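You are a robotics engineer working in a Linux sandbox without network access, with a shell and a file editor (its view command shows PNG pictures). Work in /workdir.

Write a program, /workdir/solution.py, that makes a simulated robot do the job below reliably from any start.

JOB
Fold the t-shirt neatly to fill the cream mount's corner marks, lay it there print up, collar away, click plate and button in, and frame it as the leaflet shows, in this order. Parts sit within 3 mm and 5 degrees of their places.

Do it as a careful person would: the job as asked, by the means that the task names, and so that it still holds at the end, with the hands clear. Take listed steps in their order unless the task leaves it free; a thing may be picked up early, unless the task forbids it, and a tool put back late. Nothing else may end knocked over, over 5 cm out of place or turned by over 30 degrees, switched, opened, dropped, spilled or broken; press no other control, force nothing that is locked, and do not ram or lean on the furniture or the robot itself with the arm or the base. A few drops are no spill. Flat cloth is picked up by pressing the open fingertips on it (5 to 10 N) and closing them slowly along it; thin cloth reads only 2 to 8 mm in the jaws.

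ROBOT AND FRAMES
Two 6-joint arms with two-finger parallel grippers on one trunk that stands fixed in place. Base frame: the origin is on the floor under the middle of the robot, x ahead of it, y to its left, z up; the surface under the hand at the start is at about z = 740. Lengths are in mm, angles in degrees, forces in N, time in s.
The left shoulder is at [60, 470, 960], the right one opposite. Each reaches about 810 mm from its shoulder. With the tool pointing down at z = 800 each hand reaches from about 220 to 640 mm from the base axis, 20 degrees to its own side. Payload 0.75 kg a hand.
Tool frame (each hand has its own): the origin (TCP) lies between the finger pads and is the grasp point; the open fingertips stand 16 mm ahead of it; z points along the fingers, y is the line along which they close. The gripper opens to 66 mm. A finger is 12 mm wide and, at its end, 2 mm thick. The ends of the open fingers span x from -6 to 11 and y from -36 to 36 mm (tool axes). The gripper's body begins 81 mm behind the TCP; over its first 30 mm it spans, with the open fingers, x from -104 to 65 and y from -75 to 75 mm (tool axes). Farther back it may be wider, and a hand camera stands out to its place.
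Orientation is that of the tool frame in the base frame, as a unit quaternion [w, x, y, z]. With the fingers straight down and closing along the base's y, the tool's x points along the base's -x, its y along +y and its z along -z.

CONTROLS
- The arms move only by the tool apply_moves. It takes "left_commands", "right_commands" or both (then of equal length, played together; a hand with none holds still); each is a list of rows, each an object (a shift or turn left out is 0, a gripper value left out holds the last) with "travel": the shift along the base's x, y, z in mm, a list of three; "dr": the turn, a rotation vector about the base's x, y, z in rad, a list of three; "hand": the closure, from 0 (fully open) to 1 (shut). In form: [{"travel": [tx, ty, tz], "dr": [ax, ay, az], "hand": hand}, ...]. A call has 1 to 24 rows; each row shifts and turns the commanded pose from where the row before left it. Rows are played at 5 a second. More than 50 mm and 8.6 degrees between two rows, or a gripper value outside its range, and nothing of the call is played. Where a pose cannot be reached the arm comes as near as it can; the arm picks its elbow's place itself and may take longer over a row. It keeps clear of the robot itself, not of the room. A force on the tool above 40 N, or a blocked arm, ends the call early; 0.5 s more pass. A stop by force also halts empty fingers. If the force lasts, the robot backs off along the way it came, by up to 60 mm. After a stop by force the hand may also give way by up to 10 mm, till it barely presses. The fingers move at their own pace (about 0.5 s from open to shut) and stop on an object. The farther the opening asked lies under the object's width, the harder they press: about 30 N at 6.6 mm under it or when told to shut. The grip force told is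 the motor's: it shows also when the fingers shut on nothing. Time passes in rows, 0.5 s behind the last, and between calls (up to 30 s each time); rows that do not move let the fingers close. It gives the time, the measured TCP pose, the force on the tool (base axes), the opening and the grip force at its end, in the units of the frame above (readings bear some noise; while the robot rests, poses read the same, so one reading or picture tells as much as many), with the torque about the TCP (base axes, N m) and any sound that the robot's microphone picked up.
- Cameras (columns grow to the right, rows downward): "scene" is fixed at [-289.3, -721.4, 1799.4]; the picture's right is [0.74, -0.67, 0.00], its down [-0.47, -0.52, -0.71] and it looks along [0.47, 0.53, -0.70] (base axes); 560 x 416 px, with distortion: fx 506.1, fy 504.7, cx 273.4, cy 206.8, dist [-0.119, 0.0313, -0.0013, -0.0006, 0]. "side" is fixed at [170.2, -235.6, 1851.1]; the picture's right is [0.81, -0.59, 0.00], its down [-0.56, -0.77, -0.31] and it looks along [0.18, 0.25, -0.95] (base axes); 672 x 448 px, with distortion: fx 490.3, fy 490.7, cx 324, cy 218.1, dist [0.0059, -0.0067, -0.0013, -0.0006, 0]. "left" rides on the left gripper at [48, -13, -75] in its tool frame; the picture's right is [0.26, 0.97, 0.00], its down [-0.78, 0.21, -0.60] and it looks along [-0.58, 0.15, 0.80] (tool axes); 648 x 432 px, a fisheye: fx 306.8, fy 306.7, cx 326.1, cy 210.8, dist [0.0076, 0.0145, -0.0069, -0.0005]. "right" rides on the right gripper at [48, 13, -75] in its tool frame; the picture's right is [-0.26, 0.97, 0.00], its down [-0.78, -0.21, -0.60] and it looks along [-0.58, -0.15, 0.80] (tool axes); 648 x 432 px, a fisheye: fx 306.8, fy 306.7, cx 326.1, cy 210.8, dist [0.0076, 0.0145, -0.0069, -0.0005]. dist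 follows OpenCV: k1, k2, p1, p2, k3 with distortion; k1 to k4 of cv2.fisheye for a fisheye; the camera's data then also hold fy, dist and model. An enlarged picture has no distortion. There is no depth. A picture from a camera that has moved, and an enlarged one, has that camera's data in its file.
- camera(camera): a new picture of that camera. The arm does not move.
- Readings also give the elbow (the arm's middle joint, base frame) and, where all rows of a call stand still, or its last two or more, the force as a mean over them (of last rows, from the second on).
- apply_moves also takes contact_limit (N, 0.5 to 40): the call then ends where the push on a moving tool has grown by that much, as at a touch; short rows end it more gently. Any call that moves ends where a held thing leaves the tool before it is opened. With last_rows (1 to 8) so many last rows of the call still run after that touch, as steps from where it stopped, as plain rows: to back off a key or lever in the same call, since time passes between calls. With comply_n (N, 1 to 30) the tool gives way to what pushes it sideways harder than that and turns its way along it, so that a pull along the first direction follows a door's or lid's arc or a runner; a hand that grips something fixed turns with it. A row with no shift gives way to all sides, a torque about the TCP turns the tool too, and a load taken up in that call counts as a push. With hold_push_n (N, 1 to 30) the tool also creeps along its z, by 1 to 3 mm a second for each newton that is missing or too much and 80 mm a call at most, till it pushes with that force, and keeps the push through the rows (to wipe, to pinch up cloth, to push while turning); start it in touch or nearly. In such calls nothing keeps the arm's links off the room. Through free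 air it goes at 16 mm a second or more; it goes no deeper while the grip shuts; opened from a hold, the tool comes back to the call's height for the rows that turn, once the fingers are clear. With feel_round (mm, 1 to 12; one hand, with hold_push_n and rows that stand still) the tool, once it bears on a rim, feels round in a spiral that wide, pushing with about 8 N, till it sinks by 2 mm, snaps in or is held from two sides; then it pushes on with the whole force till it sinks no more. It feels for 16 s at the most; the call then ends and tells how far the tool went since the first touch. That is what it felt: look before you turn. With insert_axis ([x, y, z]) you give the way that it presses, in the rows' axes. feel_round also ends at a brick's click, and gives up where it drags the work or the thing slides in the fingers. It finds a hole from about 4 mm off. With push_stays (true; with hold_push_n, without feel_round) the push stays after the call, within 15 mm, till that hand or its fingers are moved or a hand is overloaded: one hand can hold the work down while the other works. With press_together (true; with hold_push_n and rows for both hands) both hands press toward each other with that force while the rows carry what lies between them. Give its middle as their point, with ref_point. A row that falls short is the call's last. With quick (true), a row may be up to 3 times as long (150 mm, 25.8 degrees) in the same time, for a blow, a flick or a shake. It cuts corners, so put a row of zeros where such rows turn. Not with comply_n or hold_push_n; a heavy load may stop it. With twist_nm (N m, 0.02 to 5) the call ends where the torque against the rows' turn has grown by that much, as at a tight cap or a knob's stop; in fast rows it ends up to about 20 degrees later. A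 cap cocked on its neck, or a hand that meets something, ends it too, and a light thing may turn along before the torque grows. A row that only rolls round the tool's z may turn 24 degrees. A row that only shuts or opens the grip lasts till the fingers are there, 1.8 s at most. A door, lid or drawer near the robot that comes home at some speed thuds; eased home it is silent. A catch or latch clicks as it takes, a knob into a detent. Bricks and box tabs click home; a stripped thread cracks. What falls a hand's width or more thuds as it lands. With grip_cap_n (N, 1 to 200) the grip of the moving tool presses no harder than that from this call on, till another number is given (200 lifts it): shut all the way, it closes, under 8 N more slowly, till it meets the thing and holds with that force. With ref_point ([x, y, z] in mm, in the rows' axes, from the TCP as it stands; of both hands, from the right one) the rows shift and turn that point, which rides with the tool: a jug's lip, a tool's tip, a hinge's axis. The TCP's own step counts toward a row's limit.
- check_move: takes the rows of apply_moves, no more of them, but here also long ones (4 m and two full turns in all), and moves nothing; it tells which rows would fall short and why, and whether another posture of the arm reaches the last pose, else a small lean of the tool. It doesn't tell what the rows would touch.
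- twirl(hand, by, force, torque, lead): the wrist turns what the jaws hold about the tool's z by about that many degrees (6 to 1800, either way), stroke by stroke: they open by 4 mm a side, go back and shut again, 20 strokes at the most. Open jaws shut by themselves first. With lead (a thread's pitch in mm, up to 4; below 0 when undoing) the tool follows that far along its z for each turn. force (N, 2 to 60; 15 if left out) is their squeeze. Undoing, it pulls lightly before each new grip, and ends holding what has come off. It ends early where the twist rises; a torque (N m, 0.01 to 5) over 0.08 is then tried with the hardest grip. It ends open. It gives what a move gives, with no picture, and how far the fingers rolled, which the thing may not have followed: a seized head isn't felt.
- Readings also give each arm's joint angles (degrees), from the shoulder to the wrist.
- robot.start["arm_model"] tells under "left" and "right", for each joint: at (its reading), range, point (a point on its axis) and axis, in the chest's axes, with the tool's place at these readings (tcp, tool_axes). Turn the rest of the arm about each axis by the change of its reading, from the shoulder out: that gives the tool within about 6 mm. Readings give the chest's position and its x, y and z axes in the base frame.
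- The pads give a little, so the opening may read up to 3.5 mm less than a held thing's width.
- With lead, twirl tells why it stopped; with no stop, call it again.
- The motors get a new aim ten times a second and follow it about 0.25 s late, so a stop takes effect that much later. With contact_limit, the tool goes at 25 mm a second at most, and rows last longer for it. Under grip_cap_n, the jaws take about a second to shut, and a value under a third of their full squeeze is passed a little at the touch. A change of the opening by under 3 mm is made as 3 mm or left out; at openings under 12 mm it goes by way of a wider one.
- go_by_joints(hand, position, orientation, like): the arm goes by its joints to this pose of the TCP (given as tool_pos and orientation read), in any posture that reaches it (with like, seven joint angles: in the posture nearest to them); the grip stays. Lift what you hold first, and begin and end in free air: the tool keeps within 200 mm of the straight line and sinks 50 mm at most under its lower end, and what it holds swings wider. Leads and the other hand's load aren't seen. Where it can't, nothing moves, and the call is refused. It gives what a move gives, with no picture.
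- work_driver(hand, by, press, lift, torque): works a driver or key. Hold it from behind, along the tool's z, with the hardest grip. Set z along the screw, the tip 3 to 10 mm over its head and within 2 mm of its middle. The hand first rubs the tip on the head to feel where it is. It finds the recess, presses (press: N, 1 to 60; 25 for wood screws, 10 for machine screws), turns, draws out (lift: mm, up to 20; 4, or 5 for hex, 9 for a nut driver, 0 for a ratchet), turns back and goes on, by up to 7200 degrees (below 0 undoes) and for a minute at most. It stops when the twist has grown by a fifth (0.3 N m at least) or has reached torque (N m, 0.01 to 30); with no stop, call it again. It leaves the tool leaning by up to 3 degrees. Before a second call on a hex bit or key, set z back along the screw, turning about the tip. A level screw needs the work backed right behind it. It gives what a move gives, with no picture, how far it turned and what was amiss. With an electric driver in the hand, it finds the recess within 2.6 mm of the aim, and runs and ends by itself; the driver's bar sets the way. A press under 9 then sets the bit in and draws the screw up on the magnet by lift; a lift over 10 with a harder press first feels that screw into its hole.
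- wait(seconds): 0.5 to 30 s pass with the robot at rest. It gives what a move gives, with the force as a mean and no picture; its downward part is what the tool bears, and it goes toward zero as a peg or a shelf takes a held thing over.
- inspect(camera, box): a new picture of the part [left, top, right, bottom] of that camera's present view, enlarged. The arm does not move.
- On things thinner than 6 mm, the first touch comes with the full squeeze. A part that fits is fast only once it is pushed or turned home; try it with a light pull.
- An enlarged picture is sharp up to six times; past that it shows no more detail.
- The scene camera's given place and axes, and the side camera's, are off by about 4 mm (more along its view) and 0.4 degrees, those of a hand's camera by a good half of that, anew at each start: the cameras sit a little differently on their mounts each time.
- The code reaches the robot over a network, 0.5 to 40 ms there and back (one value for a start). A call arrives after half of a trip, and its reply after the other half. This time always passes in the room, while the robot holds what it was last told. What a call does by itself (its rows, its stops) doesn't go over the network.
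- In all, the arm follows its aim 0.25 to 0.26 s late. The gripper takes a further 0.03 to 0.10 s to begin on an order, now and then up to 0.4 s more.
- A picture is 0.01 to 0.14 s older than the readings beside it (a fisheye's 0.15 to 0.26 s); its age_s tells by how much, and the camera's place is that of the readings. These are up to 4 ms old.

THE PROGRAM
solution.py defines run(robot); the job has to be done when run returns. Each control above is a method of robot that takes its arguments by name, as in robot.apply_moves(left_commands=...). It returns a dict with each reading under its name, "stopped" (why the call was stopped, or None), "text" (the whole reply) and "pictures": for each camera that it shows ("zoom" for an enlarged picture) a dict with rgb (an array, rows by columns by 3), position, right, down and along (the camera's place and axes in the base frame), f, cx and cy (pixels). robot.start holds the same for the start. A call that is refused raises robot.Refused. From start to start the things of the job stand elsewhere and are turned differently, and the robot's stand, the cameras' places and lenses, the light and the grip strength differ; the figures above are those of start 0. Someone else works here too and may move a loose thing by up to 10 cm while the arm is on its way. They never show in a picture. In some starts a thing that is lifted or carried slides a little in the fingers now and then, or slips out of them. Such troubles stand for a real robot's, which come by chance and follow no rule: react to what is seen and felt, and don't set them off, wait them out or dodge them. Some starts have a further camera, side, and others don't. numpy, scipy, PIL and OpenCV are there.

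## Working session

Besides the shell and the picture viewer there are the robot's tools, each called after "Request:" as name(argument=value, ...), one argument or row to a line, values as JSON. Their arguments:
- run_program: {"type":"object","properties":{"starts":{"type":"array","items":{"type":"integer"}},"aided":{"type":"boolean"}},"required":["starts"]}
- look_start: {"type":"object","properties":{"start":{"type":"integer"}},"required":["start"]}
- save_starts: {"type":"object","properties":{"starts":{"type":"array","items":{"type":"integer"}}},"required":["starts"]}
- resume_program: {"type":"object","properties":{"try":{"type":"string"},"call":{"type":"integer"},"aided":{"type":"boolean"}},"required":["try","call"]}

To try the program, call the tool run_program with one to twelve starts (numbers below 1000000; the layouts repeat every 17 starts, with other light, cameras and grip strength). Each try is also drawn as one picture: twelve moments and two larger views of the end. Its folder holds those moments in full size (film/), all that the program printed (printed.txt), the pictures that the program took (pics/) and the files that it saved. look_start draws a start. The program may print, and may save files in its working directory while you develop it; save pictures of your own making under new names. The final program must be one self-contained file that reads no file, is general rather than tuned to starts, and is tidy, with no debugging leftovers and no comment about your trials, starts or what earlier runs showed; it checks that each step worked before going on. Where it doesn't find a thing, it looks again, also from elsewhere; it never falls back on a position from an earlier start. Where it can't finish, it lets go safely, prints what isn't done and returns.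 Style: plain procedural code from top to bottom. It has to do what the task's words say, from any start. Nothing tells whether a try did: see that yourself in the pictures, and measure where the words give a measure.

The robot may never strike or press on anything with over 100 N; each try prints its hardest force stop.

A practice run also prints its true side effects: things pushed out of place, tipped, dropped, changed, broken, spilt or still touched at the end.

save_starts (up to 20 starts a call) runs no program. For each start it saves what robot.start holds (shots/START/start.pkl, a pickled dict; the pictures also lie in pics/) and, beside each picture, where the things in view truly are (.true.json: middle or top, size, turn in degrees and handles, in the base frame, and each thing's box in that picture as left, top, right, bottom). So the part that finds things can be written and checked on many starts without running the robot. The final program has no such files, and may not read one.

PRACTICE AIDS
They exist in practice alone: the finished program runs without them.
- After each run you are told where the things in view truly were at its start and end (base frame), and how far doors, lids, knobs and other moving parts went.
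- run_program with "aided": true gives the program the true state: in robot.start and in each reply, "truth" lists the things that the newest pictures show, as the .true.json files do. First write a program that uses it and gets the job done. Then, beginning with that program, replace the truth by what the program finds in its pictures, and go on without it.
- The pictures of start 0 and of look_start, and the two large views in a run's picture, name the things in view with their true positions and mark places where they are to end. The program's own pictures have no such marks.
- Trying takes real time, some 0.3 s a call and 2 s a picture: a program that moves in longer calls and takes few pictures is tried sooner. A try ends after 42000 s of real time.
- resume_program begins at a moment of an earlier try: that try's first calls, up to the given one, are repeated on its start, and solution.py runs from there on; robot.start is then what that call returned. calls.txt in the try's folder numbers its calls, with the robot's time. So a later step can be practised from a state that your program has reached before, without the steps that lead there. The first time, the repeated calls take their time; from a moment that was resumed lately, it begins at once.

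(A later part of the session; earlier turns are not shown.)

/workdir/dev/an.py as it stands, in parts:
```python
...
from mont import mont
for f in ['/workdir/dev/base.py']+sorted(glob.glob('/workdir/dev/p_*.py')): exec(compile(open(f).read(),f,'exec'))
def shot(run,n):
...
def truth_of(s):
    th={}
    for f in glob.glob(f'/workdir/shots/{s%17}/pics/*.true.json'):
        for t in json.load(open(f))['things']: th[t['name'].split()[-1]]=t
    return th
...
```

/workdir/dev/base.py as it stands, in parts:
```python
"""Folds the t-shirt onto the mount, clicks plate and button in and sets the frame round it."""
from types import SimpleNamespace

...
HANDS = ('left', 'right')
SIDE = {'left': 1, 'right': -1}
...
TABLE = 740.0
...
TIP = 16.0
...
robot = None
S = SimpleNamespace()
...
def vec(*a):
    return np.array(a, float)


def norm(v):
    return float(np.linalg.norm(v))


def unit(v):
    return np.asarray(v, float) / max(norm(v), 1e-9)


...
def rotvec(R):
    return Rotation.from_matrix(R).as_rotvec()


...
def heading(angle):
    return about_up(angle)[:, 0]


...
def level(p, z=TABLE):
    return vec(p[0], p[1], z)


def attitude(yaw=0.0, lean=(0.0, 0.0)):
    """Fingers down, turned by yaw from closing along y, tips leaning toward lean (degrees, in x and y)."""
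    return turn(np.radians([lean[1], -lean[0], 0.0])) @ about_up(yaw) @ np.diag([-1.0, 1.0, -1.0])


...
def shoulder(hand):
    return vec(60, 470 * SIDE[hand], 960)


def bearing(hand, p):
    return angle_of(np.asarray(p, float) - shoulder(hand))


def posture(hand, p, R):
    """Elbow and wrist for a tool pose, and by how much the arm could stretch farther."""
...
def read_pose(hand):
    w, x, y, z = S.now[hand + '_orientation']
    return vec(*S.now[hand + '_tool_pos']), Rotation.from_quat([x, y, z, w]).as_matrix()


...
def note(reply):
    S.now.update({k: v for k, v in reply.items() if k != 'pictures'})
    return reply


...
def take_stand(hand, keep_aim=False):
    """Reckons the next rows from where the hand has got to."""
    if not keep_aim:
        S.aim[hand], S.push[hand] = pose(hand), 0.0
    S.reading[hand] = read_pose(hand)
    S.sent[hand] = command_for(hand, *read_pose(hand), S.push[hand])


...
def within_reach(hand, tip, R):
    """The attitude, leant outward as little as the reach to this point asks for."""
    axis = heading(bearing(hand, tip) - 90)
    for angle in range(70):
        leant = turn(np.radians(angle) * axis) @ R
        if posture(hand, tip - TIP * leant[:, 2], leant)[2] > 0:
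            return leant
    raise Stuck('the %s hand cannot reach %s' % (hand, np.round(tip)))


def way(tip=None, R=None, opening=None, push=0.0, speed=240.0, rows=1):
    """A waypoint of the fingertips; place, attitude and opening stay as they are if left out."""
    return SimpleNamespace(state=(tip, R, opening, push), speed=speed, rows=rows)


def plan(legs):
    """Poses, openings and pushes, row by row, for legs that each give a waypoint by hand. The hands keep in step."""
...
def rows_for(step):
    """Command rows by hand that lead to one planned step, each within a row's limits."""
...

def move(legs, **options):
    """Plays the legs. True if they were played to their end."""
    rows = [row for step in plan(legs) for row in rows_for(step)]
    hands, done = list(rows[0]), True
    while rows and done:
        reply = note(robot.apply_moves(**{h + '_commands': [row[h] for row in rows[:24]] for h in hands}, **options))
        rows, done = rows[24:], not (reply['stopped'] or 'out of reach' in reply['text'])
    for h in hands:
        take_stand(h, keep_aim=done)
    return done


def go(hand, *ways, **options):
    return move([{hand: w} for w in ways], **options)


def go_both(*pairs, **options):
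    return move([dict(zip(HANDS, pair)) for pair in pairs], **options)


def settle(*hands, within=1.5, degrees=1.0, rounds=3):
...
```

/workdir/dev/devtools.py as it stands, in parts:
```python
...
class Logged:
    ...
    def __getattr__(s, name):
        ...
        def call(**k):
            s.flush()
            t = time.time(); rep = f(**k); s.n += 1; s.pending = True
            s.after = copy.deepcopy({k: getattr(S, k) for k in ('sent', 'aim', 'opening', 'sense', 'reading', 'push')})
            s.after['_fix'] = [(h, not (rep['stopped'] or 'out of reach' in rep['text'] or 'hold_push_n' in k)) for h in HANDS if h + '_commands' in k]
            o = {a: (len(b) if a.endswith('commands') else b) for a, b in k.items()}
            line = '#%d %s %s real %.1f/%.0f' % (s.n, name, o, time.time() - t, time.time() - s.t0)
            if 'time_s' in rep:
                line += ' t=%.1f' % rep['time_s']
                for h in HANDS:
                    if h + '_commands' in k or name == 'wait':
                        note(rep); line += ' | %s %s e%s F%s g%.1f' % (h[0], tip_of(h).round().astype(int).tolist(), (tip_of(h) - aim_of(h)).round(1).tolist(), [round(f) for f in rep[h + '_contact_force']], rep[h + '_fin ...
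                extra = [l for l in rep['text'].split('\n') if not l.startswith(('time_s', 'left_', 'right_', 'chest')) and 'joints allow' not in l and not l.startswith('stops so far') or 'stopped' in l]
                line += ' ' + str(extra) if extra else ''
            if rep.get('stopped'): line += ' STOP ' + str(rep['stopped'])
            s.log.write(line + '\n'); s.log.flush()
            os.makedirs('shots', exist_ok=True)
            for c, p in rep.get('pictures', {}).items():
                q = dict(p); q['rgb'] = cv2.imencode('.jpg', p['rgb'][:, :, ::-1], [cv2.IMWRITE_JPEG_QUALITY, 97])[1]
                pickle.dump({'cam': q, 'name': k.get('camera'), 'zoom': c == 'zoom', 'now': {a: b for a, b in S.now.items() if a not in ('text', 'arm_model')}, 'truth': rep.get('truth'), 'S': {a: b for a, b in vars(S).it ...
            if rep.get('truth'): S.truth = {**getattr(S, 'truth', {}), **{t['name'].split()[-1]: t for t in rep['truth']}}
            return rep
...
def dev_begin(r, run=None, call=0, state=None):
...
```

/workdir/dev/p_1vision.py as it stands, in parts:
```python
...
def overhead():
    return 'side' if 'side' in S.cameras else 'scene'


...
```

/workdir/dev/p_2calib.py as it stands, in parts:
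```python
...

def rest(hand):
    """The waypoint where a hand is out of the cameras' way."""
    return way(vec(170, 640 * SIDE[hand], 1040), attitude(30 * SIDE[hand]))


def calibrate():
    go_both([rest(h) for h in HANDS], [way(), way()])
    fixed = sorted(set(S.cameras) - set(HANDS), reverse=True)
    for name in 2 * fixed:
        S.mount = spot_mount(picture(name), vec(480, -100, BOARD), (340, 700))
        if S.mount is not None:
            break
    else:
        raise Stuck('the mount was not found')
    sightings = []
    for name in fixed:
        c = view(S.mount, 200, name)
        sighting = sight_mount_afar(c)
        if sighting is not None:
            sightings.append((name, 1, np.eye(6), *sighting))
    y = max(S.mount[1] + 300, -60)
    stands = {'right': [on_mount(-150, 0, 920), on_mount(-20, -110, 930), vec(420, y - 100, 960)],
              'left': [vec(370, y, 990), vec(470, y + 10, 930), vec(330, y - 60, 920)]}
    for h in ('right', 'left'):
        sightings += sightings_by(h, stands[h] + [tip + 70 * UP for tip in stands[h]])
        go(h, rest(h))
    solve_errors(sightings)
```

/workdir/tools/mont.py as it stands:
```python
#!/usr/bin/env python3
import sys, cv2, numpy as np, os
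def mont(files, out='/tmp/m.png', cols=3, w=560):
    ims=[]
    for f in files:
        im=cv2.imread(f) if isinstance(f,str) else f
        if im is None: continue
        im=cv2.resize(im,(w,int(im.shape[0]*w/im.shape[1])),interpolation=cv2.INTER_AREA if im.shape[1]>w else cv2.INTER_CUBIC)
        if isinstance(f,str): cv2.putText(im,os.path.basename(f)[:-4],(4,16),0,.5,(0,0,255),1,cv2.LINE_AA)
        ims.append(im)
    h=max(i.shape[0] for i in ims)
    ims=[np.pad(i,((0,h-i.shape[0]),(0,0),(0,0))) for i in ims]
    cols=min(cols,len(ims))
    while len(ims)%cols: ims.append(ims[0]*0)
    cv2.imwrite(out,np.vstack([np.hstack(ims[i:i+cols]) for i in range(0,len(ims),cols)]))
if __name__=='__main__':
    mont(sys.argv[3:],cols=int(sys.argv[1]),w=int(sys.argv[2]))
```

View /tmp/m.png

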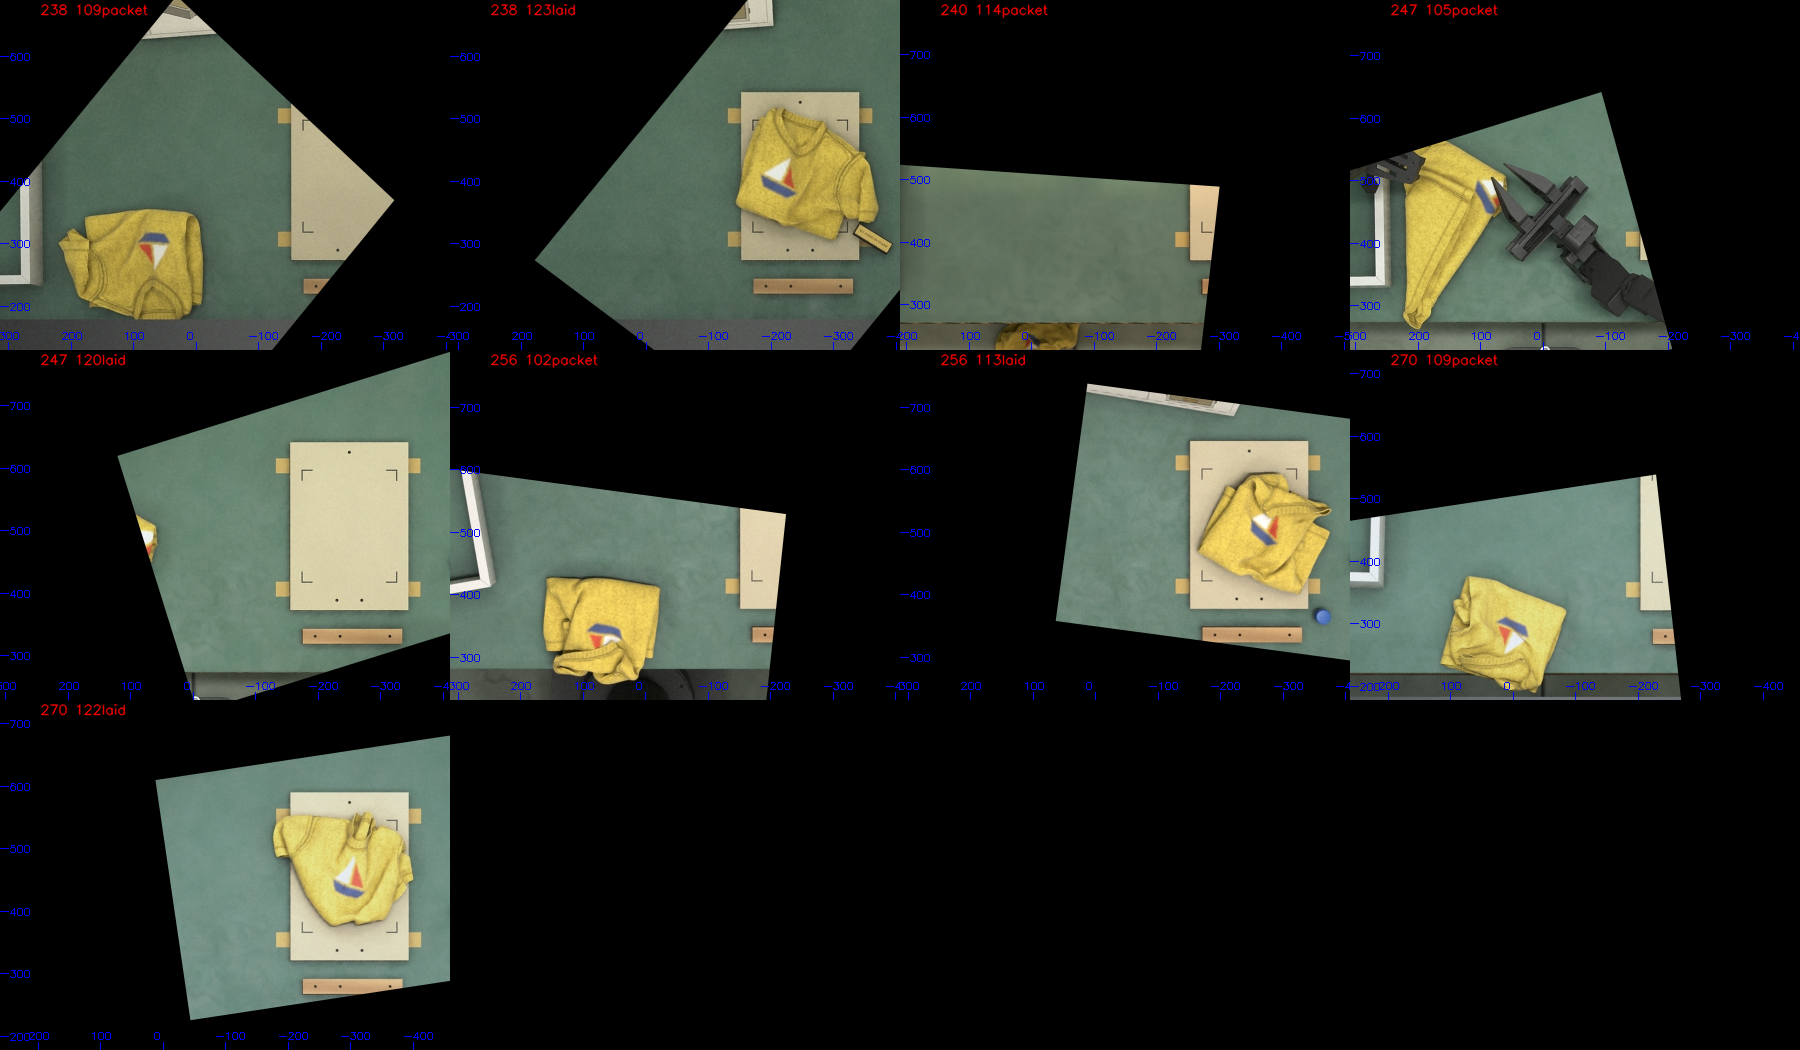

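```bash
cd /workdir && sed -n '/^def fold_in_half/,/^def find_packet/p' runs/034_start238/solution.py; sed -n '/^def fold_in(/,/^def fold_in_half/p' runs/034_start238/solution.py; W=260 tools/g 34 '^#(9[0-9]|10[0-9]) |^pinch|^fold|^\{' 238 | grep -v UNRE | tail -26; tools/o 34 fold2,fold4,packet z-60,400,-200,200 3 0.8 238
```

```text
def fold_in_half(shirt):
    """Folds the collar end over onto the hem, a shoulder in each hand."""
    spots, ends, attitudes = {}, {}, {}
    for h in HANDS:
        outward = shirt.R @ unit(vec(1, 1.3 * SIDE[h], 0))
        corner = farthest(shirt.line, on_shirt(shirt, 328, SIDE[h] * FOLD), outward)
        point = level(corner - V['inset'] * unit(shirt.R @ vec(1, SIDE[h], 0)))
        yaw = bearing(h, point)
        spots[h] = (point, within_reach(h, point - 15 * UP, attitude(yaw, 30 * heading(yaw))), -outward)
        s, d, _ = (point - shirt.origin) @ shirt.R
        ends[h], attitudes[h] = on_shirt(shirt, 328 - s, d, TABLE + 24), attitude(-SIDE[h] * 35, (0, -SIDE[h] * 20))
    if pinch(spots, V['shoulder'], 8):
        swing(ends, {h: V['height'] for h in HANDS}, V['pointed'], 10, 180, attitudes)
    keep('held', view(on_shirt(shirt, 90, 0), 170, 'scene'))
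    release(*HANDS, opening=26, away={h: -8 * shirt.R[:, 0] for h in HANDS})
    stand_back()


TRAIL = 140.0


def find_packet(name, centre, toward):
pinch [(left, ([447. , 182.4, 740. ]), ([ 0.5, -5.8, 1.2]), 2.4), (right, ([225.2, 167.6, 740. ]), ([ 1.3, 8.8, 14.5]), 0.0)]
pinch [(right, ([225.3, 162.6, 740. ]), ([ 1.2, 0.6, 15.7]), 30.0)]
pinch [(right, ([225.3, 157.6, 740. ]), ([ 0.7, 1.7, 16.3]), 30.0)]
#90 inspect {camera: side, box: [181, 103, 474, 387]} 
#91 {left: 17, right: 17}  t=126.3 | l [228, -76, 829] e[0.4, -0.2, -0.6] F[-6, 16, 0] g29.1 | r [447, -104, 834] e[-2.8, -1.7, 4.1] F[-12, -10, 0] g29.1
#92 {left: 2, right: 2}  t=127.2 | l [228, -76, 756] e[0.2, -0.1, -1.3] F[2, -2, 3] g29.1 | r [452, -102, 757] e[2.2, -0.0, 0.0] F[2, 2, 3] g29.1
#93 {left: 10, right: 10, hold_push_n: 7, insert_axis: [0, 0, -1]}  t=130.6 | l [227, -78, 743] e[-0.3, -1.9, 8.1] F[-1, 6, 11] g2.1 | r [452, -95, 743] e[1.9, 6.7, 7.5] F[-1, -1, 10] g3.3
pinch [(left, ([227.7, -75.8, 740. ]), ([-0.3, -1.9, 3.1]), 2.1), (right, ([ 450.2, -102.1, 740. ]), ([1.9, 6.7, 2.5]), 3.3)]
#94 {left: 2, right: 2}  t=131.5 | l [229, -75, 756] e[1.2, 3.0, -9.4] F[0, 1, -6] g2.1 | r [448, -100, 752] e[-4.4, -4.4, -12.3] F[-1, -1, -6] g3.3
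#95 {left: 12, right: 12}  t=134.5 | l [227, 23, 757] e[0.1, 2.3, 1.1] F[1, -2, 3] g2.1 | r [447, 52, 757] e[0.8, -1.7, 1.3] F[-13, -19, 3] g3.3
#96 {left: 4, right: 4}  t=136.2 | l [227, 22, 782] e[0.4, 1.1, -3.7] F[-1, 0, -5] g26.1 | r [443, 47, 784] e[1.1, -0.0, -0.8] F[16, 20, -4] g26.1
#97 {left: 19, right: 19}  t=140.6 | l [169, 639, 1040] e[-1.3, -0.8, 0.5] F[-2, -5, -5] g26.1 | r [170, -641, 1042] e[0.3, -1.0, 1.9] F[-2, 4, -6] g26.1
#98 inspect {camera: side, box: [181, 103, 474, 387]} 
#99 {left: 18, right: 18}  t=144.8 | l [493, 150, 828] e[-0.4, 3.8, -1.6] F[-8, 5, 2] g26.1 | r [519, 8, 831] e[-3.4, -1.7, 0.6] F[-12, -14, 1] g23.1
#100 {left: 2, right: 2}  t=145.8 | l [496, 145, 766] e[2.6, -1.2, 3.6] F[0, 0, 3] g26.1 | r [527, 14, 770] e[4.2, 3.7, 7.8] F[0, 0, 3] g23.1
#101 {left: 1, right: 1}  t=146.5 | l [492, 147, 760] e[-1.4, 0.6, -1.6] F[3, 0, 3] g26.1 | r [521, 6, 755] e[-2.2, -3.7, -7.0] F[4, 3, 2] g23.1
#102 {right: 1}  t=147.2 | r [523, 11, 761] e[-0.1, 1.0, -1.1] F[-2, -4, -4] g23.1
#103 {left: 10, right: 10, hold_push_n: 7, insert_axis: [0, 0, -1]}  t=155.1 | l [502, 139, 744] e[8.5, -7.5, 9.0] F[-1, 3, 10] g1.8 | r [530, 17, 746] e[7.2, 6.9, 10.9] F[-9, -9, 10] g2.1
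pinch [(left, ([493.6, 146.4, 740. ]), ([ 8.5, -7.5, 4. ]), 1.8), (right, ([522.7, 9.8, 740. ]), ([7.2, 6.9, 5.9]), 2.1)]
#104 {left: 2, right: 2}  t=156.1 | l [494, 145, 751] e[-7.9, 6.0, -15.5] F[9, -6, -6] g1.8 | r [523, 10, 747] e[-7.4, -7.2, -20.7] F[12, 14, -6] g2.1
#105 {left: 16, right: 16}  t=159.9 | l [231, 160, 772] e[6.2, -1.1, 7.6] F[3, -2, 4] g1.8 | r [211, 21, 789] e[27.3, 1.7, 25.3] F[2, 3, 3] g1.8 ["right hand out of reach, approached as far as the arm can: row 15 (row 15: the arm would meet the robots body; sh
#106 inspect {camera: scene, box: [214, 144, 381, 259]} 
#107 {left: 4, right: 4}  t=161.4 | l [222, 174, 797] e[-0.8, 3.1, -2.6] F[6, -4, -5] g25.8 | r [201, 8, 813] e[-0.7, -3.4, -4.2] F[4, 11, -5] g25.8
#108 {left: 18, right: 18}  t=165.6 | l [169, 640, 1040] e[-0.7, 0.2, 0.1] F[-1, -5, -5] g25.8 | r [174, -638, 1042] e[3.7, 1.9, 2.2] F[-2, 4, -5] g25.8
#109 inspect {camera: side, box: [178, 145, 388, 348]} 
pinch [(right, ([348.6, 110.7, 740. ]), ([ 1.2, 11.9, 5.9]), 2.7)]
```

View /tmp/m.png

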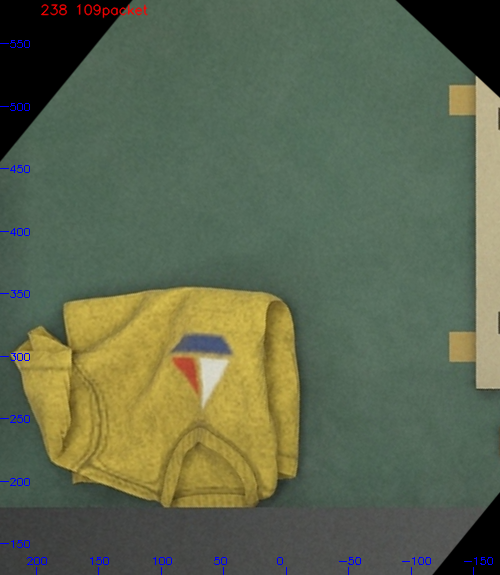

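```bash
cd /workdir && tools/o 36 flat,fold4 z-40,400,-190,190 4 0.8 256,270; W=240 tools/g 36 '^flat|^fold|^\{' 256;  W=240 tools/g 36 '^flat|^fold|^\{' 270
```

```text
== 036_start256
{push: 10, scoops: [(53.5, -114.5, 6, 40), (46, -104, 5, 40), (50, -106, 3, 50)], open: 30, hem: (6, 8, 0), inset: 15, shoulder: 24, height: 130, pointed: 1, tow: 30, lead: 10, grab: 36, lift: False}
flat [290.8 38.6 745. ] -0.4 88849 [ 1.4 4.7 12.1] [[123, 127, 130, 154, 125], [125, 126, 129, 168, 121]]
fold1 [298.3 47.3 745. ] -2.4 70965 [ 2.6 12.4 17.8] [[123, 107, 77, 66, 65], [130, 128, 127, 165, 110]]
fold2 [307. 59.2 745. ] -7.9 48482 [ 3. 32.7 50.9] [[107, 95, 75, 80, 84], [76, 76, 62, 51, 41]]
fold3 [307.4 85.8 745. ] -10.6 47578 [ 3.5 30.9 38.6] [[66, 78, 63, 66, 71], [89, 90, 79, 67, 57]]
fold4 [304.5 85.3 745. ] -8.9 47037 [ 3. 14.9 20.4] [[61, 73, 58, 59, 62], [89, 92, 83, 74, 66]]
== 036_start270
{push: 10, scoops: [(56, -108, 6, 36), (46, -104, 5, 40), (50, -106, 3, 50)], open: 24, hem: (3, 12, 20), inset: 15, shoulder: 32, height: 115, pointed: 1, tow: 30, lead: 4, grab: 44, lift: True}
flat [226.6 -2.8 745. ] 2.0 88711 [ 1.7 7. 20.1] [[125, 128, 130, 155, 123], [124, 127, 126, 166, 127]]
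fold1 [232.1 3.8 745. ] 0.7 73609 [ 2.7 10.7 23.3] [[105, 94, 82, 88, 75], [124, 128, 126, 167, 120]]
fold2 [234.8 8.8 745. ] 0.4 51799 [ 3.2 31.7 48.6] [[95, 89, 76, 80, 64], [78, 80, 77, 75, 73]]
fold3 [232.3 33. 745. ] -2.9 51651 [ 1.7 24.2 32.2] [[67, 72, 64, 71, 57], [95, 95, 89, 83, 80]]
fold4 [229.7 29.1 745. ] -2.6 50621 [0.9 2.7 9.6] [[73, 75, 66, 73, 60], [81, 86, 85, 81, 78]]
```

View /tmp/m.png

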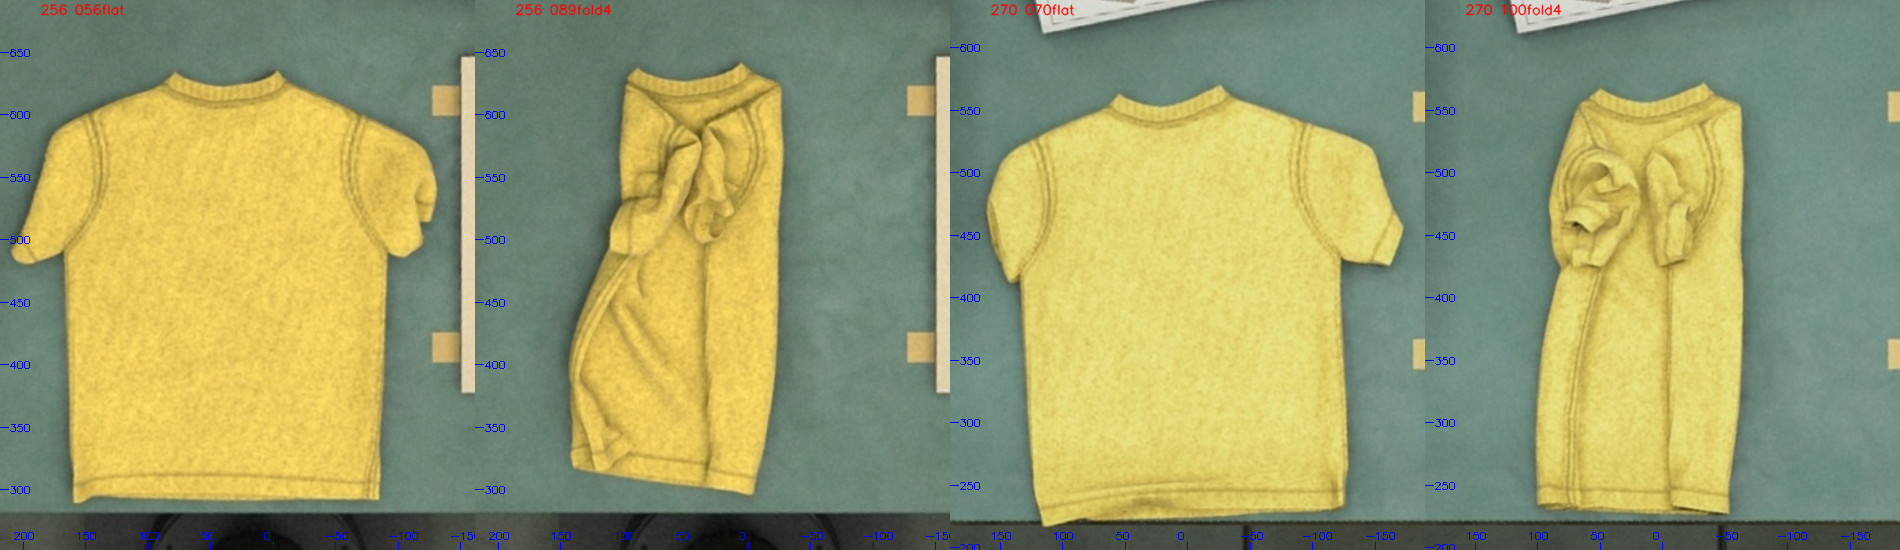

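```bash
cd /workdir && grep -h "out of reach" runs/03[3-6]*/log.txt | sed -E 's/.*(\[.(left|right) hand out)/\1/' | cut -c1-520 | head -12; grep -h "STOP" runs/03[3-6]*/log.txt | sed -E 's/.*g[0-9.]+ \[/[/' | cut -c1-300 | head -8
```

```text
['left hand out of reach, approached as far as the arm can: row 14 (row 14: joint 6 at its end (1 is at the shoulder); short by 12.0 mm and 6.0 degrees)']
['left hand out of reach, approached as far as the arm can: row 1 (row 1: joint 6 at its end (1 is at the shoulder); short by 21.0 mm and 6.0 degrees)']
['left hand out of reach, approached as far as the arm can: row 1 (row 1: joint 6 at its end (1 is at the shoulder); short by 17.0 mm and 7.0 degrees)']
['left hand out of reach, approached as far as the arm can: row 17 (row 17: joint 6 at its end (1 is at the shoulder); short by 8.0 mm and 3.0 degrees)']
['left hand out of reach, approached as far as the arm can: row 1 (row 1: joint 6 at its end (1 is at the shoulder); short by 18.0 mm and 3.0 degrees)']
['left hand out of reach, approached as far as the arm can: row 1 (row 1: joint 6 at its end (1 is at the shoulder); short by 21.0 mm and 7.0 degrees)']
["left hand out of reach, approached as far as the arm can: row 6 (row 6: the arm would meet the robot's body; short by 5.0 mm and 0.0 degrees)", "right hand out of reach, approached as far as the arm can: row 6 (row 6: the arm would meet the robot's body; short by 11.0 mm and 0.0 degrees)"]
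["right hand out of reach, approached as far as the arm can: row 2 (row 2: the arm would meet the robot's body; short by 27.0 mm and 0.0 degrees)"]
["right hand out of reach, approached as far as the arm can: row 1 (row 1: the arm would meet the robot's body; short by 7.0 mm and 0.0 degrees)"]
["right hand out of reach, approached as far as the arm can: row 1 (row 1: the arm would meet the robot's body; short by 4.0 mm and 0.0 degrees)"]
["right hand out of reach, approached as far as the arm can: row 15 (row 15: the arm would meet the robot's body; short by 24.0 mm and 1.0 degrees)"]
['right hand out of reach, approached as far as the arm can: row 7 (row 7: joint 2 at its end (1 is at the shoulder); short by 4.0 mm and 8.0 degrees)']
['heard: snap', 'stopped in row 6 (right hand): the force on the tool passed its limit at 46 N (the readings are from after the stop); the commanded pose is now the measured one'] STOP stopped in row 6 (right hand): the force on the tool passed its limit at 46 N (the readings are from after the stop
['heard: snap', 'stopped in row 6 (right hand): the force on the tool passed its limit at 44 N (the readings are from after the stop); the commanded pose is now the measured one'] STOP stopped in row 6 (right hand): the force on the tool passed its limit at 44 N (the readings are from after the stop
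['stopped in row 7 (left hand): the held thing left the tool; the commanded pose is now the measured one'] STOP stopped in row 7 (left hand): the held thing left the tool; the commanded pose is now the measured one
['stopped in row 5 (left hand): the held thing left the tool; the commanded pose is now the measured one'] STOP stopped in row 5 (left hand): the held thing left the tool; the commanded pose is now the measured one
['stopped in row 14 (left hand): the force on the tool passed its limit at 61 N (the readings are from after the stop); the commanded pose is now the measured one'] STOP stopped in row 14 (left hand): the force on the tool passed its limit at 61 N (the readings are from after the stop); the commande
['stopped in row 1 (right hand): the force on the tool passed its limit at 49 N (the readings are from after the stop); the commanded pose is now the measured one'] STOP stopped in row 1 (right hand): the force on the tool passed its limit at 49 N (the readings are from after the stop); the commande
['stopped in row 1 (left hand): the force on the tool passed its limit at 40 N (the readings are from after the stop); the commanded pose is now the measured one'] STOP stopped in row 1 (left hand): the force on the tool passed its limit at 40 N (the readings are from after the stop); the commanded 
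['stopped in row 2 (left hand): the force on the tool passed its limit at 40 N (the readings are from after the stop); the commanded pose is now the measured one'] STOP stopped in row 2 (left hand): the force on the tool passed its limit at 40 N (the readings are from after the stop); the commanded 
```

```bash
cd /workdir && cp -r dev old/dev3 && cat > /tmp/a.py <<'E'
exec(open('/workdir/dev/an.py').read())
C=pickle.load(open('/tmp/cams.pkl','rb')); print(type(C), len(C)); k=list(C)[0]; print(k, C[k] if isinstance(C,dict) else '')
E
python3 /tmp/a.py; for s in 0 1 2 3 4 5 6 7 8 9 10 11 12 13 14 15 16; do ls shots/$s/pics | grep -c side; done | tr '\n' ' '; python3 - <<'E'
import json,glob
for s in range(17):
    th={}
    for f in glob.glob(f'/workdir/shots/{s}/pics/*.true.json'):
        for t in json.load(open(f))['things']: th[t['name'].split()[-1]]=t
    h=th['holder']['centre']; print(s,'M',h[0]+177,h[1]+5,'heap',th['t-shirt']['centre'][:2],'frame',th['frame']['centre'][:2],th['frame']['yaw'],'plate',th.get('plate',{}).get('centre'),th.get('plate',{}).get('tilt'),'button',th.get('button',{}).get('centre'),th.get('button',{}).get('tilt'))
E
```

```text
<class 'dict'> 73
0 {'scene': array([-289.3, -721.4, 1799.4]), 'side': array([ 170.2, -235.6, 1851.1])}
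3 3 3 3 3 3 3 3 3 3 3 3 3 3 3 3 3 0 M 410.0 -247.0 heap [451.0, 34.0] frame [417.0, 362.0] -8.0 plate [308.0, -364.0, 749.0] 3 button [310.0, -100.0, 748.0] 0
1 M 510.0 -248.0 heap [513.0, 73.0] frame [546.0, 376.0] -80.0 plate [593.0, -114.0, 748.0] 0 button [363.0, -365.0, 748.0] 0
2 M 510.0 -348.0 heap [536.0, 28.0] frame [466.0, 253.0] -93.0 plate [317.0, -222.0, 748.0] 0 button [371.0, -127.0, 748.0] 0
3 M 460.0 -198.0 heap [463.0, 123.0] frame [541.0, 405.0] -4.0 plate [396.0, -79.0, 749.0] 3 button [275.0, -337.0, 748.0] 0
4 M 510.0 -448.0 heap [513.0, -127.0] frame [529.0, 120.0] 92.0 plate [473.0, -260.0, 748.0] 0 button [317.0, -188.0, 748.0] 0
5 M 460.0 -298.0 heap [470.0, -33.0] frame [450.0, 294.0] 5.0 plate [409.0, -146.0, 747.0] 38 button [318.0, -327.0, 748.0] 33
6 M 460.0 -298.0 heap [481.0, -27.0] frame [407.0, 307.0] 6.0 plate [336.0, -92.0, 748.0] 0 button [340.0, -168.0, 748.0] 0
7 M 460.0 -297.0 heap [507.0, -26.0] frame [484.0, 311.0] -67.0 plate [329.0, -140.0, 748.0] 0 button [292.0, -430.0, 748.0] 0
8 M 460.0 -498.0 heap [471.0, -216.0] frame [428.0, 134.0] 101.0 plate [401.0, -323.0, 748.0] 1 button [318.0, -117.0, 748.0] 0
9 M 510.0 -248.0 heap [558.0, 34.0] frame [482.0, 337.0] 70.0 plate [387.0, -53.0, 748.0] 0 button [286.0, -380.0, 748.0] 0
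10 M 510.0 -247.0 heap [513.0, 73.0] frame [546.0, 341.0] -75.0 plate [371.0, -115.0, 748.0] 0 button [515.0, -98.0, 748.0] 0
11 M 510.0 -248.0 heap [513.0, 73.0] frame [545.0, 365.0] 120.0 plate [546.0, -117.0, 748.0] 0 button [343.0, -137.0, 748.0] 0
12 M 460.0 -197.0 heap [463.0, 123.0] frame [491.0, 406.0] 97.0 plate [543.0, -59.0, 748.0] 0 button [302.0, -327.0, 748.0] 0
13 M 460.0 -298.0 heap [463.0, 23.0] frame [461.0, 260.0] -87.0 plate [362.0, -185.0, 748.0] 0 button [306.0, -74.0, 748.0] 0
14 M 560.0 -398.0 heap [555.0, -116.0] frame [553.0, 200.0] -2.0 plate [393.0, -148.0, 748.0] 0 button [359.0, -270.0, 748.0] 0
15 M 460.0 -298.0 heap [501.0, -27.0] frame [515.0, 319.0] -91.0 plate [286.0, -33.0, 748.0] 0 button [300.0, -129.0, 748.0] 0
16 M 510.0 -247.0 heap [513.0, 73.0] frame [556.0, 330.0] 105.0 plate [515.0, -100.0, 748.0] 0 button [336.0, -375.0, 748.0] 0
```

```bash
cd /workdir && cat > /tmp/a.py <<'E'
exec(open('/workdir/dev/an.py').read())
C=pickle.load(open('/tmp/cams.pkl','rb')); print([k for k in C if 'side' not in C[k]])
M={s:vec(truth_of(s)['holder']['centre'][0]+177,truth_of(s)['holder']['centre'][1]+5,749) for s in range(17)}
def clear(hand,tip,R,eye,pts):
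    e,w,_=posture(hand,tip,R)
    body=np.vstack([np.linspace(a,b,8) for a,b in ((shoulder(hand),e),(e,w),(w,tip))])
    rays=pts-eye; rays/=np.linalg.norm(rays,axis=1,keepdims=True)
    return np.linalg.norm(np.cross((body-eye)[:,None],rays),axis=2).min()
for cam in ('side','scene'):
  out=[]
  for k,c in C.items():
    m=M[k%17]; lane=np.clip(0,m[1]+240,m[1]+420); edge=max(m[0]-220,255)
    pts=np.array([vec(edge+x,y,745) for x in (0,170,340) for y in np.linspace(m[1]-100,lane+170,9)])
    row=[]
    for h in HANDS:
        cands=[(57,202,1040),(90,200,1040),(60,450,940),(90,450,940),(30,450,940)]
        row.append([round(clear(h,level(shoulder(h)+r*heading(SIDE[h]*az),z),attitude(0),c[cam],pts)) for az,r,z in cands])
    if min(row[0][0],row[1][0])<90: print(cam,k,c[cam],row)
E
python3 /tmp/a.py
```

```text
[]
side 246 [ -89.3 -111.9 2133.7] [[389, 358, 433, 433, 433], [86, 68, 92, 123, 51]]
side 259 [-302.1  725.9 2102.2] [[60, 13, 227, 235, 192], [180, 180, 180, 180, 180]]
side 267 [ -595.3 -1010.2  2143.4] [[380, 380, 380, 380, 380], [12, 9, 59, 64, 14]]
scene 0 [-289.3 -721.4 1799.4] [[415, 415, 415, 415, 415], [3, 13, 58, 70, 34]]
scene 101 [ 125.2 -791.7 1839.6] [[435, 435, 435, 435, 435], [83, 153, 98, 174, 21]]
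scene 12 [-176.6 -393.5 1420.3] [[381, 381, 381, 381, 381], [19, 21, 146, 146, 146]]
scene 123456 [ 117.4  771.9 1403. ] [[13, 96, 24, 102, 5], [296, 296, 296, 296, 292]]
scene 16 [ -185.1 -1208.1  1837.9] [[433, 433, 433, 433, 433], [4, 12, 8, 23, 5]]
scene 19 [ -245.4 -1258.   1969.8] [[434, 434, 434, 434, 434], [4, 11, 11, 21, 10]]
scene 25 [-347.   983.3 1937.3] [[11, 16, 131, 147, 84], [152, 152, 152, 152, 152]]
scene 34 [  58.2  858.4 1436.7] [[7, 51, 5, 58, 3], [314, 314, 314, 314, 314]]
scene 5 [ 145.   735.4 1527.5] [[66, 123, 88, 153, 33], [289, 289, 289, 289, 289]]
scene 7 [-151.3  728.1 1864.3] [[38, 15, 177, 190, 133], [262, 262, 262, 262, 262]]
scene 9 [ -33.3  934.4 1747.5] [[15, 65, 63, 98, 25], [328, 328, 328, 328, 328]]
scene 99999 [ 114.1 -766.6 1379.6] [[405, 405, 405, 405, 405], [4, 83, 9, 88, 6]]
scene 221 [ -110.5 -1269.9  1939.5] [[414, 414, 414, 414, 414], [10, 40, 12, 49, 3]]
scene 226 [ -67.7  791.1 1888.4] [[56, 51, 160, 182, 108], [268, 268, 268, 268, 268]]
scene 227 [-235.  -580.2 1407.4] [[417, 417, 417, 417, 417], [2, 11, 23, 25, 18]]
scene 228 [ 148.5 1056.2 1657.6] [[29, 136, 42, 139, 9], [292, 292, 292, 292, 292]]
scene 233 [ 125.5  759.  1505.5] [[35, 108, 53, 124, 9], [338, 338, 338, 338, 338]]
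scene 239 [ 244.3  846.1 1389.6] [[85, 194, 79, 196, 6], [338, 338, 338, 338, 338]]
scene 240 [ 117.   679.9 1532.6] [[80, 117, 115, 168, 65], [286, 286, 286, 286, 286]]
scene 241 [ 241.2  816.2 1538. ] [[86, 186, 106, 192, 13], [337, 337, 337, 337, 337]]
scene 242 [ -229.5 -1241.   2030. ] [[454, 454, 454, 454, 454], [1, 25, 17, 39, 7]]
scene 243 [  20.5  888.5 1842.7] [[53, 86, 107, 148, 69], [278, 278, 278, 278, 278]]
scene 244 [ 100.7  841.  1424.3] [[4, 80, 9, 85, 2], [293, 293, 293, 293, 293]]
scene 247 [ 231.2  836.1 1407.6] [[76, 185, 77, 187, 1], [338, 338, 338, 338, 338]]
scene 253 [-227.8  552.5 1728. ] [[20, 25, 207, 207, 185], [250, 250, 250, 250, 250]]
scene 255 [-279.3  598.3 1979.6] [[46, 34, 223, 223, 204], [275, 275, 275, 275, 275]]
scene 256 [  26.2 1060.7 1602.5] [[9, 73, 4, 80, 9], [335, 335, 335, 335, 335]]
scene 257 [ 182.3 -751.  1556.3] [[430, 430, 430, 430, 430], [54, 162, 70, 165, 2]]
scene 258 [ -53.9 -855.3 1670.1] [[388, 388, 388, 388, 388], [12, 26, 26, 49, 6]]
scene 260 [-207.4 -496.7 1461.7] [[415, 415, 415, 415, 415], [2, 3, 58, 61, 49]]
scene 261 [ -24.3  533.5 1682. ] [[86, 43, 221, 228, 185], [264, 264, 264, 264, 264]]
scene 264 [  -7.6  545.1 1598.7] [[81, 51, 203, 222, 159], [318, 318, 318, 318, 318]]
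```

```bash
cd /workdir && grep '^#' runs/036_start270/log.txt | sed -E 's/\{([^}]*)\}//; s/\|.*//' | awk '{printf "%s %s %s %s; ", $1, substr($2,1,3), $4, $5}' | cut -c1-3800
```

```text
#1 app 6.3/6 t=3.2; #2 cam 1.3/8 ; #3 ins 0.7/8 ; #4 ins 0.7/9 ; #5 app 5.1/14 t=5.9; #6 cam 2.2/17 ; #7 app 5.2/22 t=8.7; #8 cam 1.2/23 ; #9 app 12.4/36 t=13.6; #10 cam 1.9/38 ; #11 app 8.1/46 t=17.0; #12 app 8.0/54 t=20.9; #13 cam 1.3/55 ; #14 app 4.5/60 t=22.3; #15 cam 1.3/61 ; #16 app 2.9/64 t=24.1; #17 cam 1.1/65 ; #18 app 9.6/75 t=28.2; #19 cam 0.9/76 ; #20 ins 1.3/77 ; #21 ins 0.8/78 ; #22 ins 0.7/79 ; #23 app 6.6/86 t=32.4; #24 app 1.2/87 t=33.1; #25 cam 1.3/88 ; #26 ins 1.3/89 ; #27 app 1.7/91 t=34.2; #28 app 2.6/94 t=35.1; #29 app 1.6/95 t=35.8; #30 app 2.1/98 t=36.7; #31 cam 1.0/99 ; #32 ins 1.3/100 ; #33 app 2.9/103 t=37.9; #34 app 7.1/110 t=40.7; #35 app 3.7/114 t=41.6; #36 app 7.3/121 t=44.7; #37 app 6.7/128 t=48.5; #38 ins 0.9/129 ; #39 ins 0.7/129 ; #40 app 5.7/135 t=51.8; #41 app 1.7/137 t=52.5; #42 cam 1.6/138 ; #43 ins 1.2/140 ; #44 app 2.7/142 t=54.0; #45 app 2.0/144 t=54.9; #46 app 1.4/146 t=55.6; #47 app 3.0/149 t=56.9; #48 app 2.4/151 t=57.8; #49 cam 1.1/152 ; #50 ins 1.3/154 ; #51 app 2.6/156 t=58.8; #52 app 6.5/163 t=61.4; #53 app 2.8/166 t=62.3; #54 app 1.8/168 t=63.0; #55 app 7.0/175 t=66.2; #56 app 5.0/180 t=68.5; #57 cam 1.0/181 ; #58 ins 0.6/181 ; #59 app 21.4/203 t=74.1; #60 app 40.8/244 t=76.6; #61 app 17.4/261 t=77.5; #62 app 45.6/307 t=79.7; #63 app 75.1/382 t=83.7; #64 app 12.6/394 t=84.4; #65 app 183.5/578 t=93.1; #66 app 76.3/654 t=98.5; #67 app 30.4/685 t=100.6; #68 app 19.6/705 t=102.2; #69 app 15.2/720 t=106.1; #70 ins 1.1/721 ; #71 app 11.1/732 t=110.8; #72 app 38.6/771 t=113.3; #73 app 20.1/791 t=114.7; #74 app 28.6/819 t=116.9; #75 app 17.7/837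 t=118.4; #76 app 11.7/849 t=123.1; #77 ins 0.9/850 ; #78 app 8.5/858 t=127.2; #79 app 8.9/867 t=127.9; #80 app 34.4/902 t=130.5; #81 app 18.5/920 t=131.9; #82 app 30.2/951 t=134.4; #83 app 24.6/975 t=136.3; #84 app 16.1/991 t=140.5; #85 ins 1.0/992 ; #86 app 7.6/1000 t=144.3; #87 app 11.6/1012 t=145.4; #88 app 12.1/1024 t=146.4; #89 app 18.3/1042 t=148.1; #90 app 20.1/1062 t=149.8; #91 app 8.8/1071 t=154.1; #92 ins 0.9/1072 ; #93 app 11.2/1083 t=158.0; #94 app 8.8/1092 t=158.7; #95 app 39.2/1131 t=161.8; #96 app 12.9/1144 t=162.7; #97 app 21.6/1166 t=164.5; #98 app 17.0/1183 t=166.0; #99 app 12.3/1195 t=170.1; #100 ins 0.9/1196 ; #101 app 7.7/1204 t=174.6; #102 app 6.3/1210 t=175.3; #103 app 5.3/1216 t=176.0; #104 app 25.3/1241 t=178.6; #105 app 16.1/1257 t=180.0; #106 app 43.9/1301 t=183.9; #107 app 19.1/1320 t=185.4; #108 app 11.8/1332 t=189.4; #109 ins 0.7/1333 ; #110 ins 0.5/1333 ; #111 app 7.0/1340 t=193.6; #112 app 6.8/1347 t=194.3; #113 app 7.2/1354 t=195.0; #114 app 26.5/1381 t=197.6; #115 app 16.4/1397 t=199.0; #116 app 61.6/1459 t=204.3; #117 app 10.1/1469 t=205.2; #118 ins 1.0/1470 ; #119 app 29.6/1500 t=207.8; #120 app 18.1/1518 t=209.3; #121 app 3.8/1521 t=212.3; #122 ins 1.1/1523 ; #123 ins 0.9/1524 ; 
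```

```bash
cd /workdir && python3 - <<'E'
import re
p='dev/base.py'; s=open(p).read()
s=s.replace('from types import SimpleNamespace','import re\nfrom types import SimpleNamespace')
a=s.index('def move(legs'); b=s.index('def go(hand')
s=s[:a]+'''def move(legs, **options):
    """Plays the legs, going on past any step that falls short. False if the robot was stopped."""
    steps = plan(legs)
    hands = list(steps[0])
    while steps:
        rows = [(index, row) for index, step in enumerate(steps) for row in rows_for(step)]
        for played in (rows[first:first + 24] for first in range(0, len(rows), 24)):
            reply = note(robot.apply_moves(**{h + '_commands': [row[h] for _, row in played] for h in hands}, **options))
            short = re.search(r'out of reach.*?row (\\d+)', reply['text'])
            if short or reply['stopped']:
                break
        for h in hands:
            take_stand(h, keep_aim=not reply['stopped'])
        if reply['stopped']:
            return False
        steps = steps[played[int(short[1]) - 1 if short else -1][0] + 1:]
    return True


'''+s[b:]
s=s.replace("leant[:, 2], leant)[2] > 0:","leant[:, 2], leant)[2] > 8:")
open(p,'w').write(s)
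p='dev/devtools.py'; s=open(p).read()
s=s.replace("not (rep['stopped'] or 'out of reach' in rep['text'] or 'hold_push_n' in k)","not rep['stopped']")
open(p,'w').write(s)
p='dev/p_2calib.py'; s=open(p).read()
a=s.index('def rest(hand)'); b=s.index('def calibrate')
s=s[:a]+'''def clearance(hand, tip, points):
    """How far an arm keeps from the overhead camera's lines of sight to some points."""
    elbow, wrist, _ = posture(hand, tip, attitude())
    eye = S.cameras[overhead()]['position']
    arm = np.vstack([np.linspace(a, b, 8) for a, b in ((shoulder(hand), elbow), (elbow, wrist), (wrist, tip))])
    return np.linalg.norm(np.cross((arm - eye)[:, None], [unit(p - eye) for p in points]), axis=2).min()


def rest(hand):
    """The waypoint where a hand is out of the overhead camera's way."""
    table = [vec(x, y, TABLE) for x in (250, 420, 600) for y in range(-450, 301, 75)]
    tip = max((vec(x, y * SIDE[hand], z) for x, y, z in ((170, 640, 1040), (70, 680, 1040), (260, 850, 950), (70, 910, 950))),
              key=lambda each: min(clearance(hand, each, table), 85))
    return way(tip, attitude(bearing(hand, tip) - 27 * SIDE[hand]))


'''+s[b:]
open(p,'w').write(s)
E
cat > /tmp/e2.py <<'E'
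def run(r):
    dev_begin(r,'036_start270',100)
    for lane in (0,-70,40):
      for h in HANDS:
        for yaw,lean in ((-35,(0,-20)),(-90,(0,-30)),(-140,(0,-28)),(-140,(-15,-28)),(-35,(-20,-20)),(-35,(20,-20))):
            R=attitude(SIDE[h]*yaw,(lean[0],SIDE[h]*lean[1]))
            p0,R0=read_pose(h); rows=[]
            mid=vec(380,lane+SIDE[h]*65,900)
            for tip in [mid]+[vec(x,lane+SIDE[h]*65,755) for x in range(330,150,-10)]:
                p=tip-TIP*R[:,2]; rows.append({'travel':(p-p0).tolist(),'dr':rotvec(R@R0.T).tolist()}); p0,R0=p,R
            t=r.check_move(**{h+'_commands':rows})['text']
            m=re.search(r'rows? (\d+)',t)
            print(lane,h,yaw,lean,m and 350-10*int(m[1]),t[:150].replace('\n',' '))
E
tools/b < /tmp/e2.py
```

```text
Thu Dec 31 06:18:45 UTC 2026
```

Request:
resume_program(
  try="036_start270",
  call=18,
)

```text
start 270: the program ran to its end; ended at 28 s after 36 calls; force stops 0; side effects: none; picture: runs/037_start270/film.png
truly, at the start (base frame, mm): yellow baby t-shirt middle [501.0, -27.0, 763.0], its own corners (two of the hem, then the upper outer ends) [[560.0, -72.0, 775.0], [409.0, -84.0, 742.0], [480.0, 68.0, 741.0], [579.0, -53.0, 767.0]], the middle of its top edge [571.0, -68.0, 742.0], 25% lying open; open box frame middle [515.0, 319.0, 764.0], turned -91.0 degrees; keepsake plate middle [286.0, -33.0, 748.0], turned -102.0 degrees; keepsake button middle [300.0, -129.0, 748.0], turned 156.0 degrees; peg holder middle [283.0, -303.0, 744.0], turned -90.0 degrees
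truly, at the end (base frame, mm): yellow baby t-shirt middle [501.0, -27.0, 763.0], its own corners (two of the hem, then the upper outer ends) [[560.0, -72.0, 775.0], [409.0, -84.0, 742.0], [480.0, 68.0, 741.0], [579.0, -53.0, 767.0]], the middle of its top edge [571.0, -68.0, 742.0], 25% lying open; open box frame middle [515.0, 319.0, 764.0], turned -91.0 degrees; keepsake plate middle [286.0, -33.0, 748.0], turned -102.0 degrees; keepsake button middle [300.0, -129.0, 748.0], turned 156.0 degrees
clear po
-70 right -35 (-20, -20) 200 right hand would fall short: row 15, 16, 17, 18, 19 (row 15: the arm would meet the robot's body; short by 11.0 mm and 0.0 degrees; no clear posture r
-70 right -35 (20, -20) 270 right hand would fall short: row 8, 9, 10, 11, 12, 13, 14, 15, 16, 17, 18, 19 (row 8: the arm would meet the robot's body; short by 4.0 mm and 0.0 deg
40 left -35 (0, -20) 210 left hand would fall short: row 14, 15, 16, 17, 18, 19 (row 14: the arm would meet the robot's body; short by 10.0 mm and 0.0 degrees; no clear postur
40 left -90 (0, -30) 220 left hand would fall short: row 13, 14, 15, 16, 17, 18, 19 (row 13: the arm would meet the robot's body; short by 6.0 mm and 0.0 degrees; no clear pos
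40 left -140 (0, -28) 220 left hand would fall short: row 13, 14, 15, 16, 17, 18, 19 (row 13: the arm would meet the robot's body; short by 7.0 mm and 0.0 degrees; no clear pos
40 left -140 (-15, -28) 200 left hand would fall short: row 15, 16, 17, 18, 19 (row 15: the arm would meet the robot's body; short by 6.0 mm and 0.0 degrees; no clear posture rea
40 left -35 (-20, -20) 180 left hand would fall short: row 17, 18, 19 (row 17: the arm would meet the robot's body; short by 11.0 mm and 0.0 degrees; no clear posture reaches th
40 left -35 (20, -20) 310 left hand would fall short: row 4, 10, 11, 12, 13, 14, 15, 16, 17, 18, 19 (row 4: the arm can't take that pose from this posture; short by 6.0 mm and 
40 right -35 (0, -20) 230 right hand would fall short: row 12, 13, 14, 15, 16, 17, 18, 19 (row 12: the arm would meet the robot's body; short by 11.0 mm and 0.0 degrees; no cle
40 right -90 (0, -30) 250 right hand would fall short: row 10, 11, 12, 13, 14, 15, 16, 17, 18, 19 (row 10: the arm would meet the robot's body; short by 11.0 mm and 0.0 degrees
40 right -140 (0, -28) 240 right hand would fall short: row 11, 12, 13, 14, 15, 16, 17, 18, 19 (row 11: the arm would meet the robot's body; short by 8.0 mm and 0.0 degrees; no 
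40 right -140 (-15, -28) 220 right hand would fall short: row 13, 14, 15, 16, 17, 18, 19 (row 13: the arm would meet the robot's body; short by 5.0 mm and 0.0 degrees; no clear po
40 right -35 (-20, -20) 200 right hand would fall short: row 15, 16, 17, 18, 19 (row 15: the arm would meet the robot's body; short by 12.0 mm and 0.0 degrees; no clear posture r
40 right -35 (20, -20) 270 right hand would fall short: row 8, 9, 10, 11, 12, 13, 14, 15, 16, 17, 18, 19 (row 8: the arm would meet the robot's body; short by 5.0 mm and 0.0 deg
```

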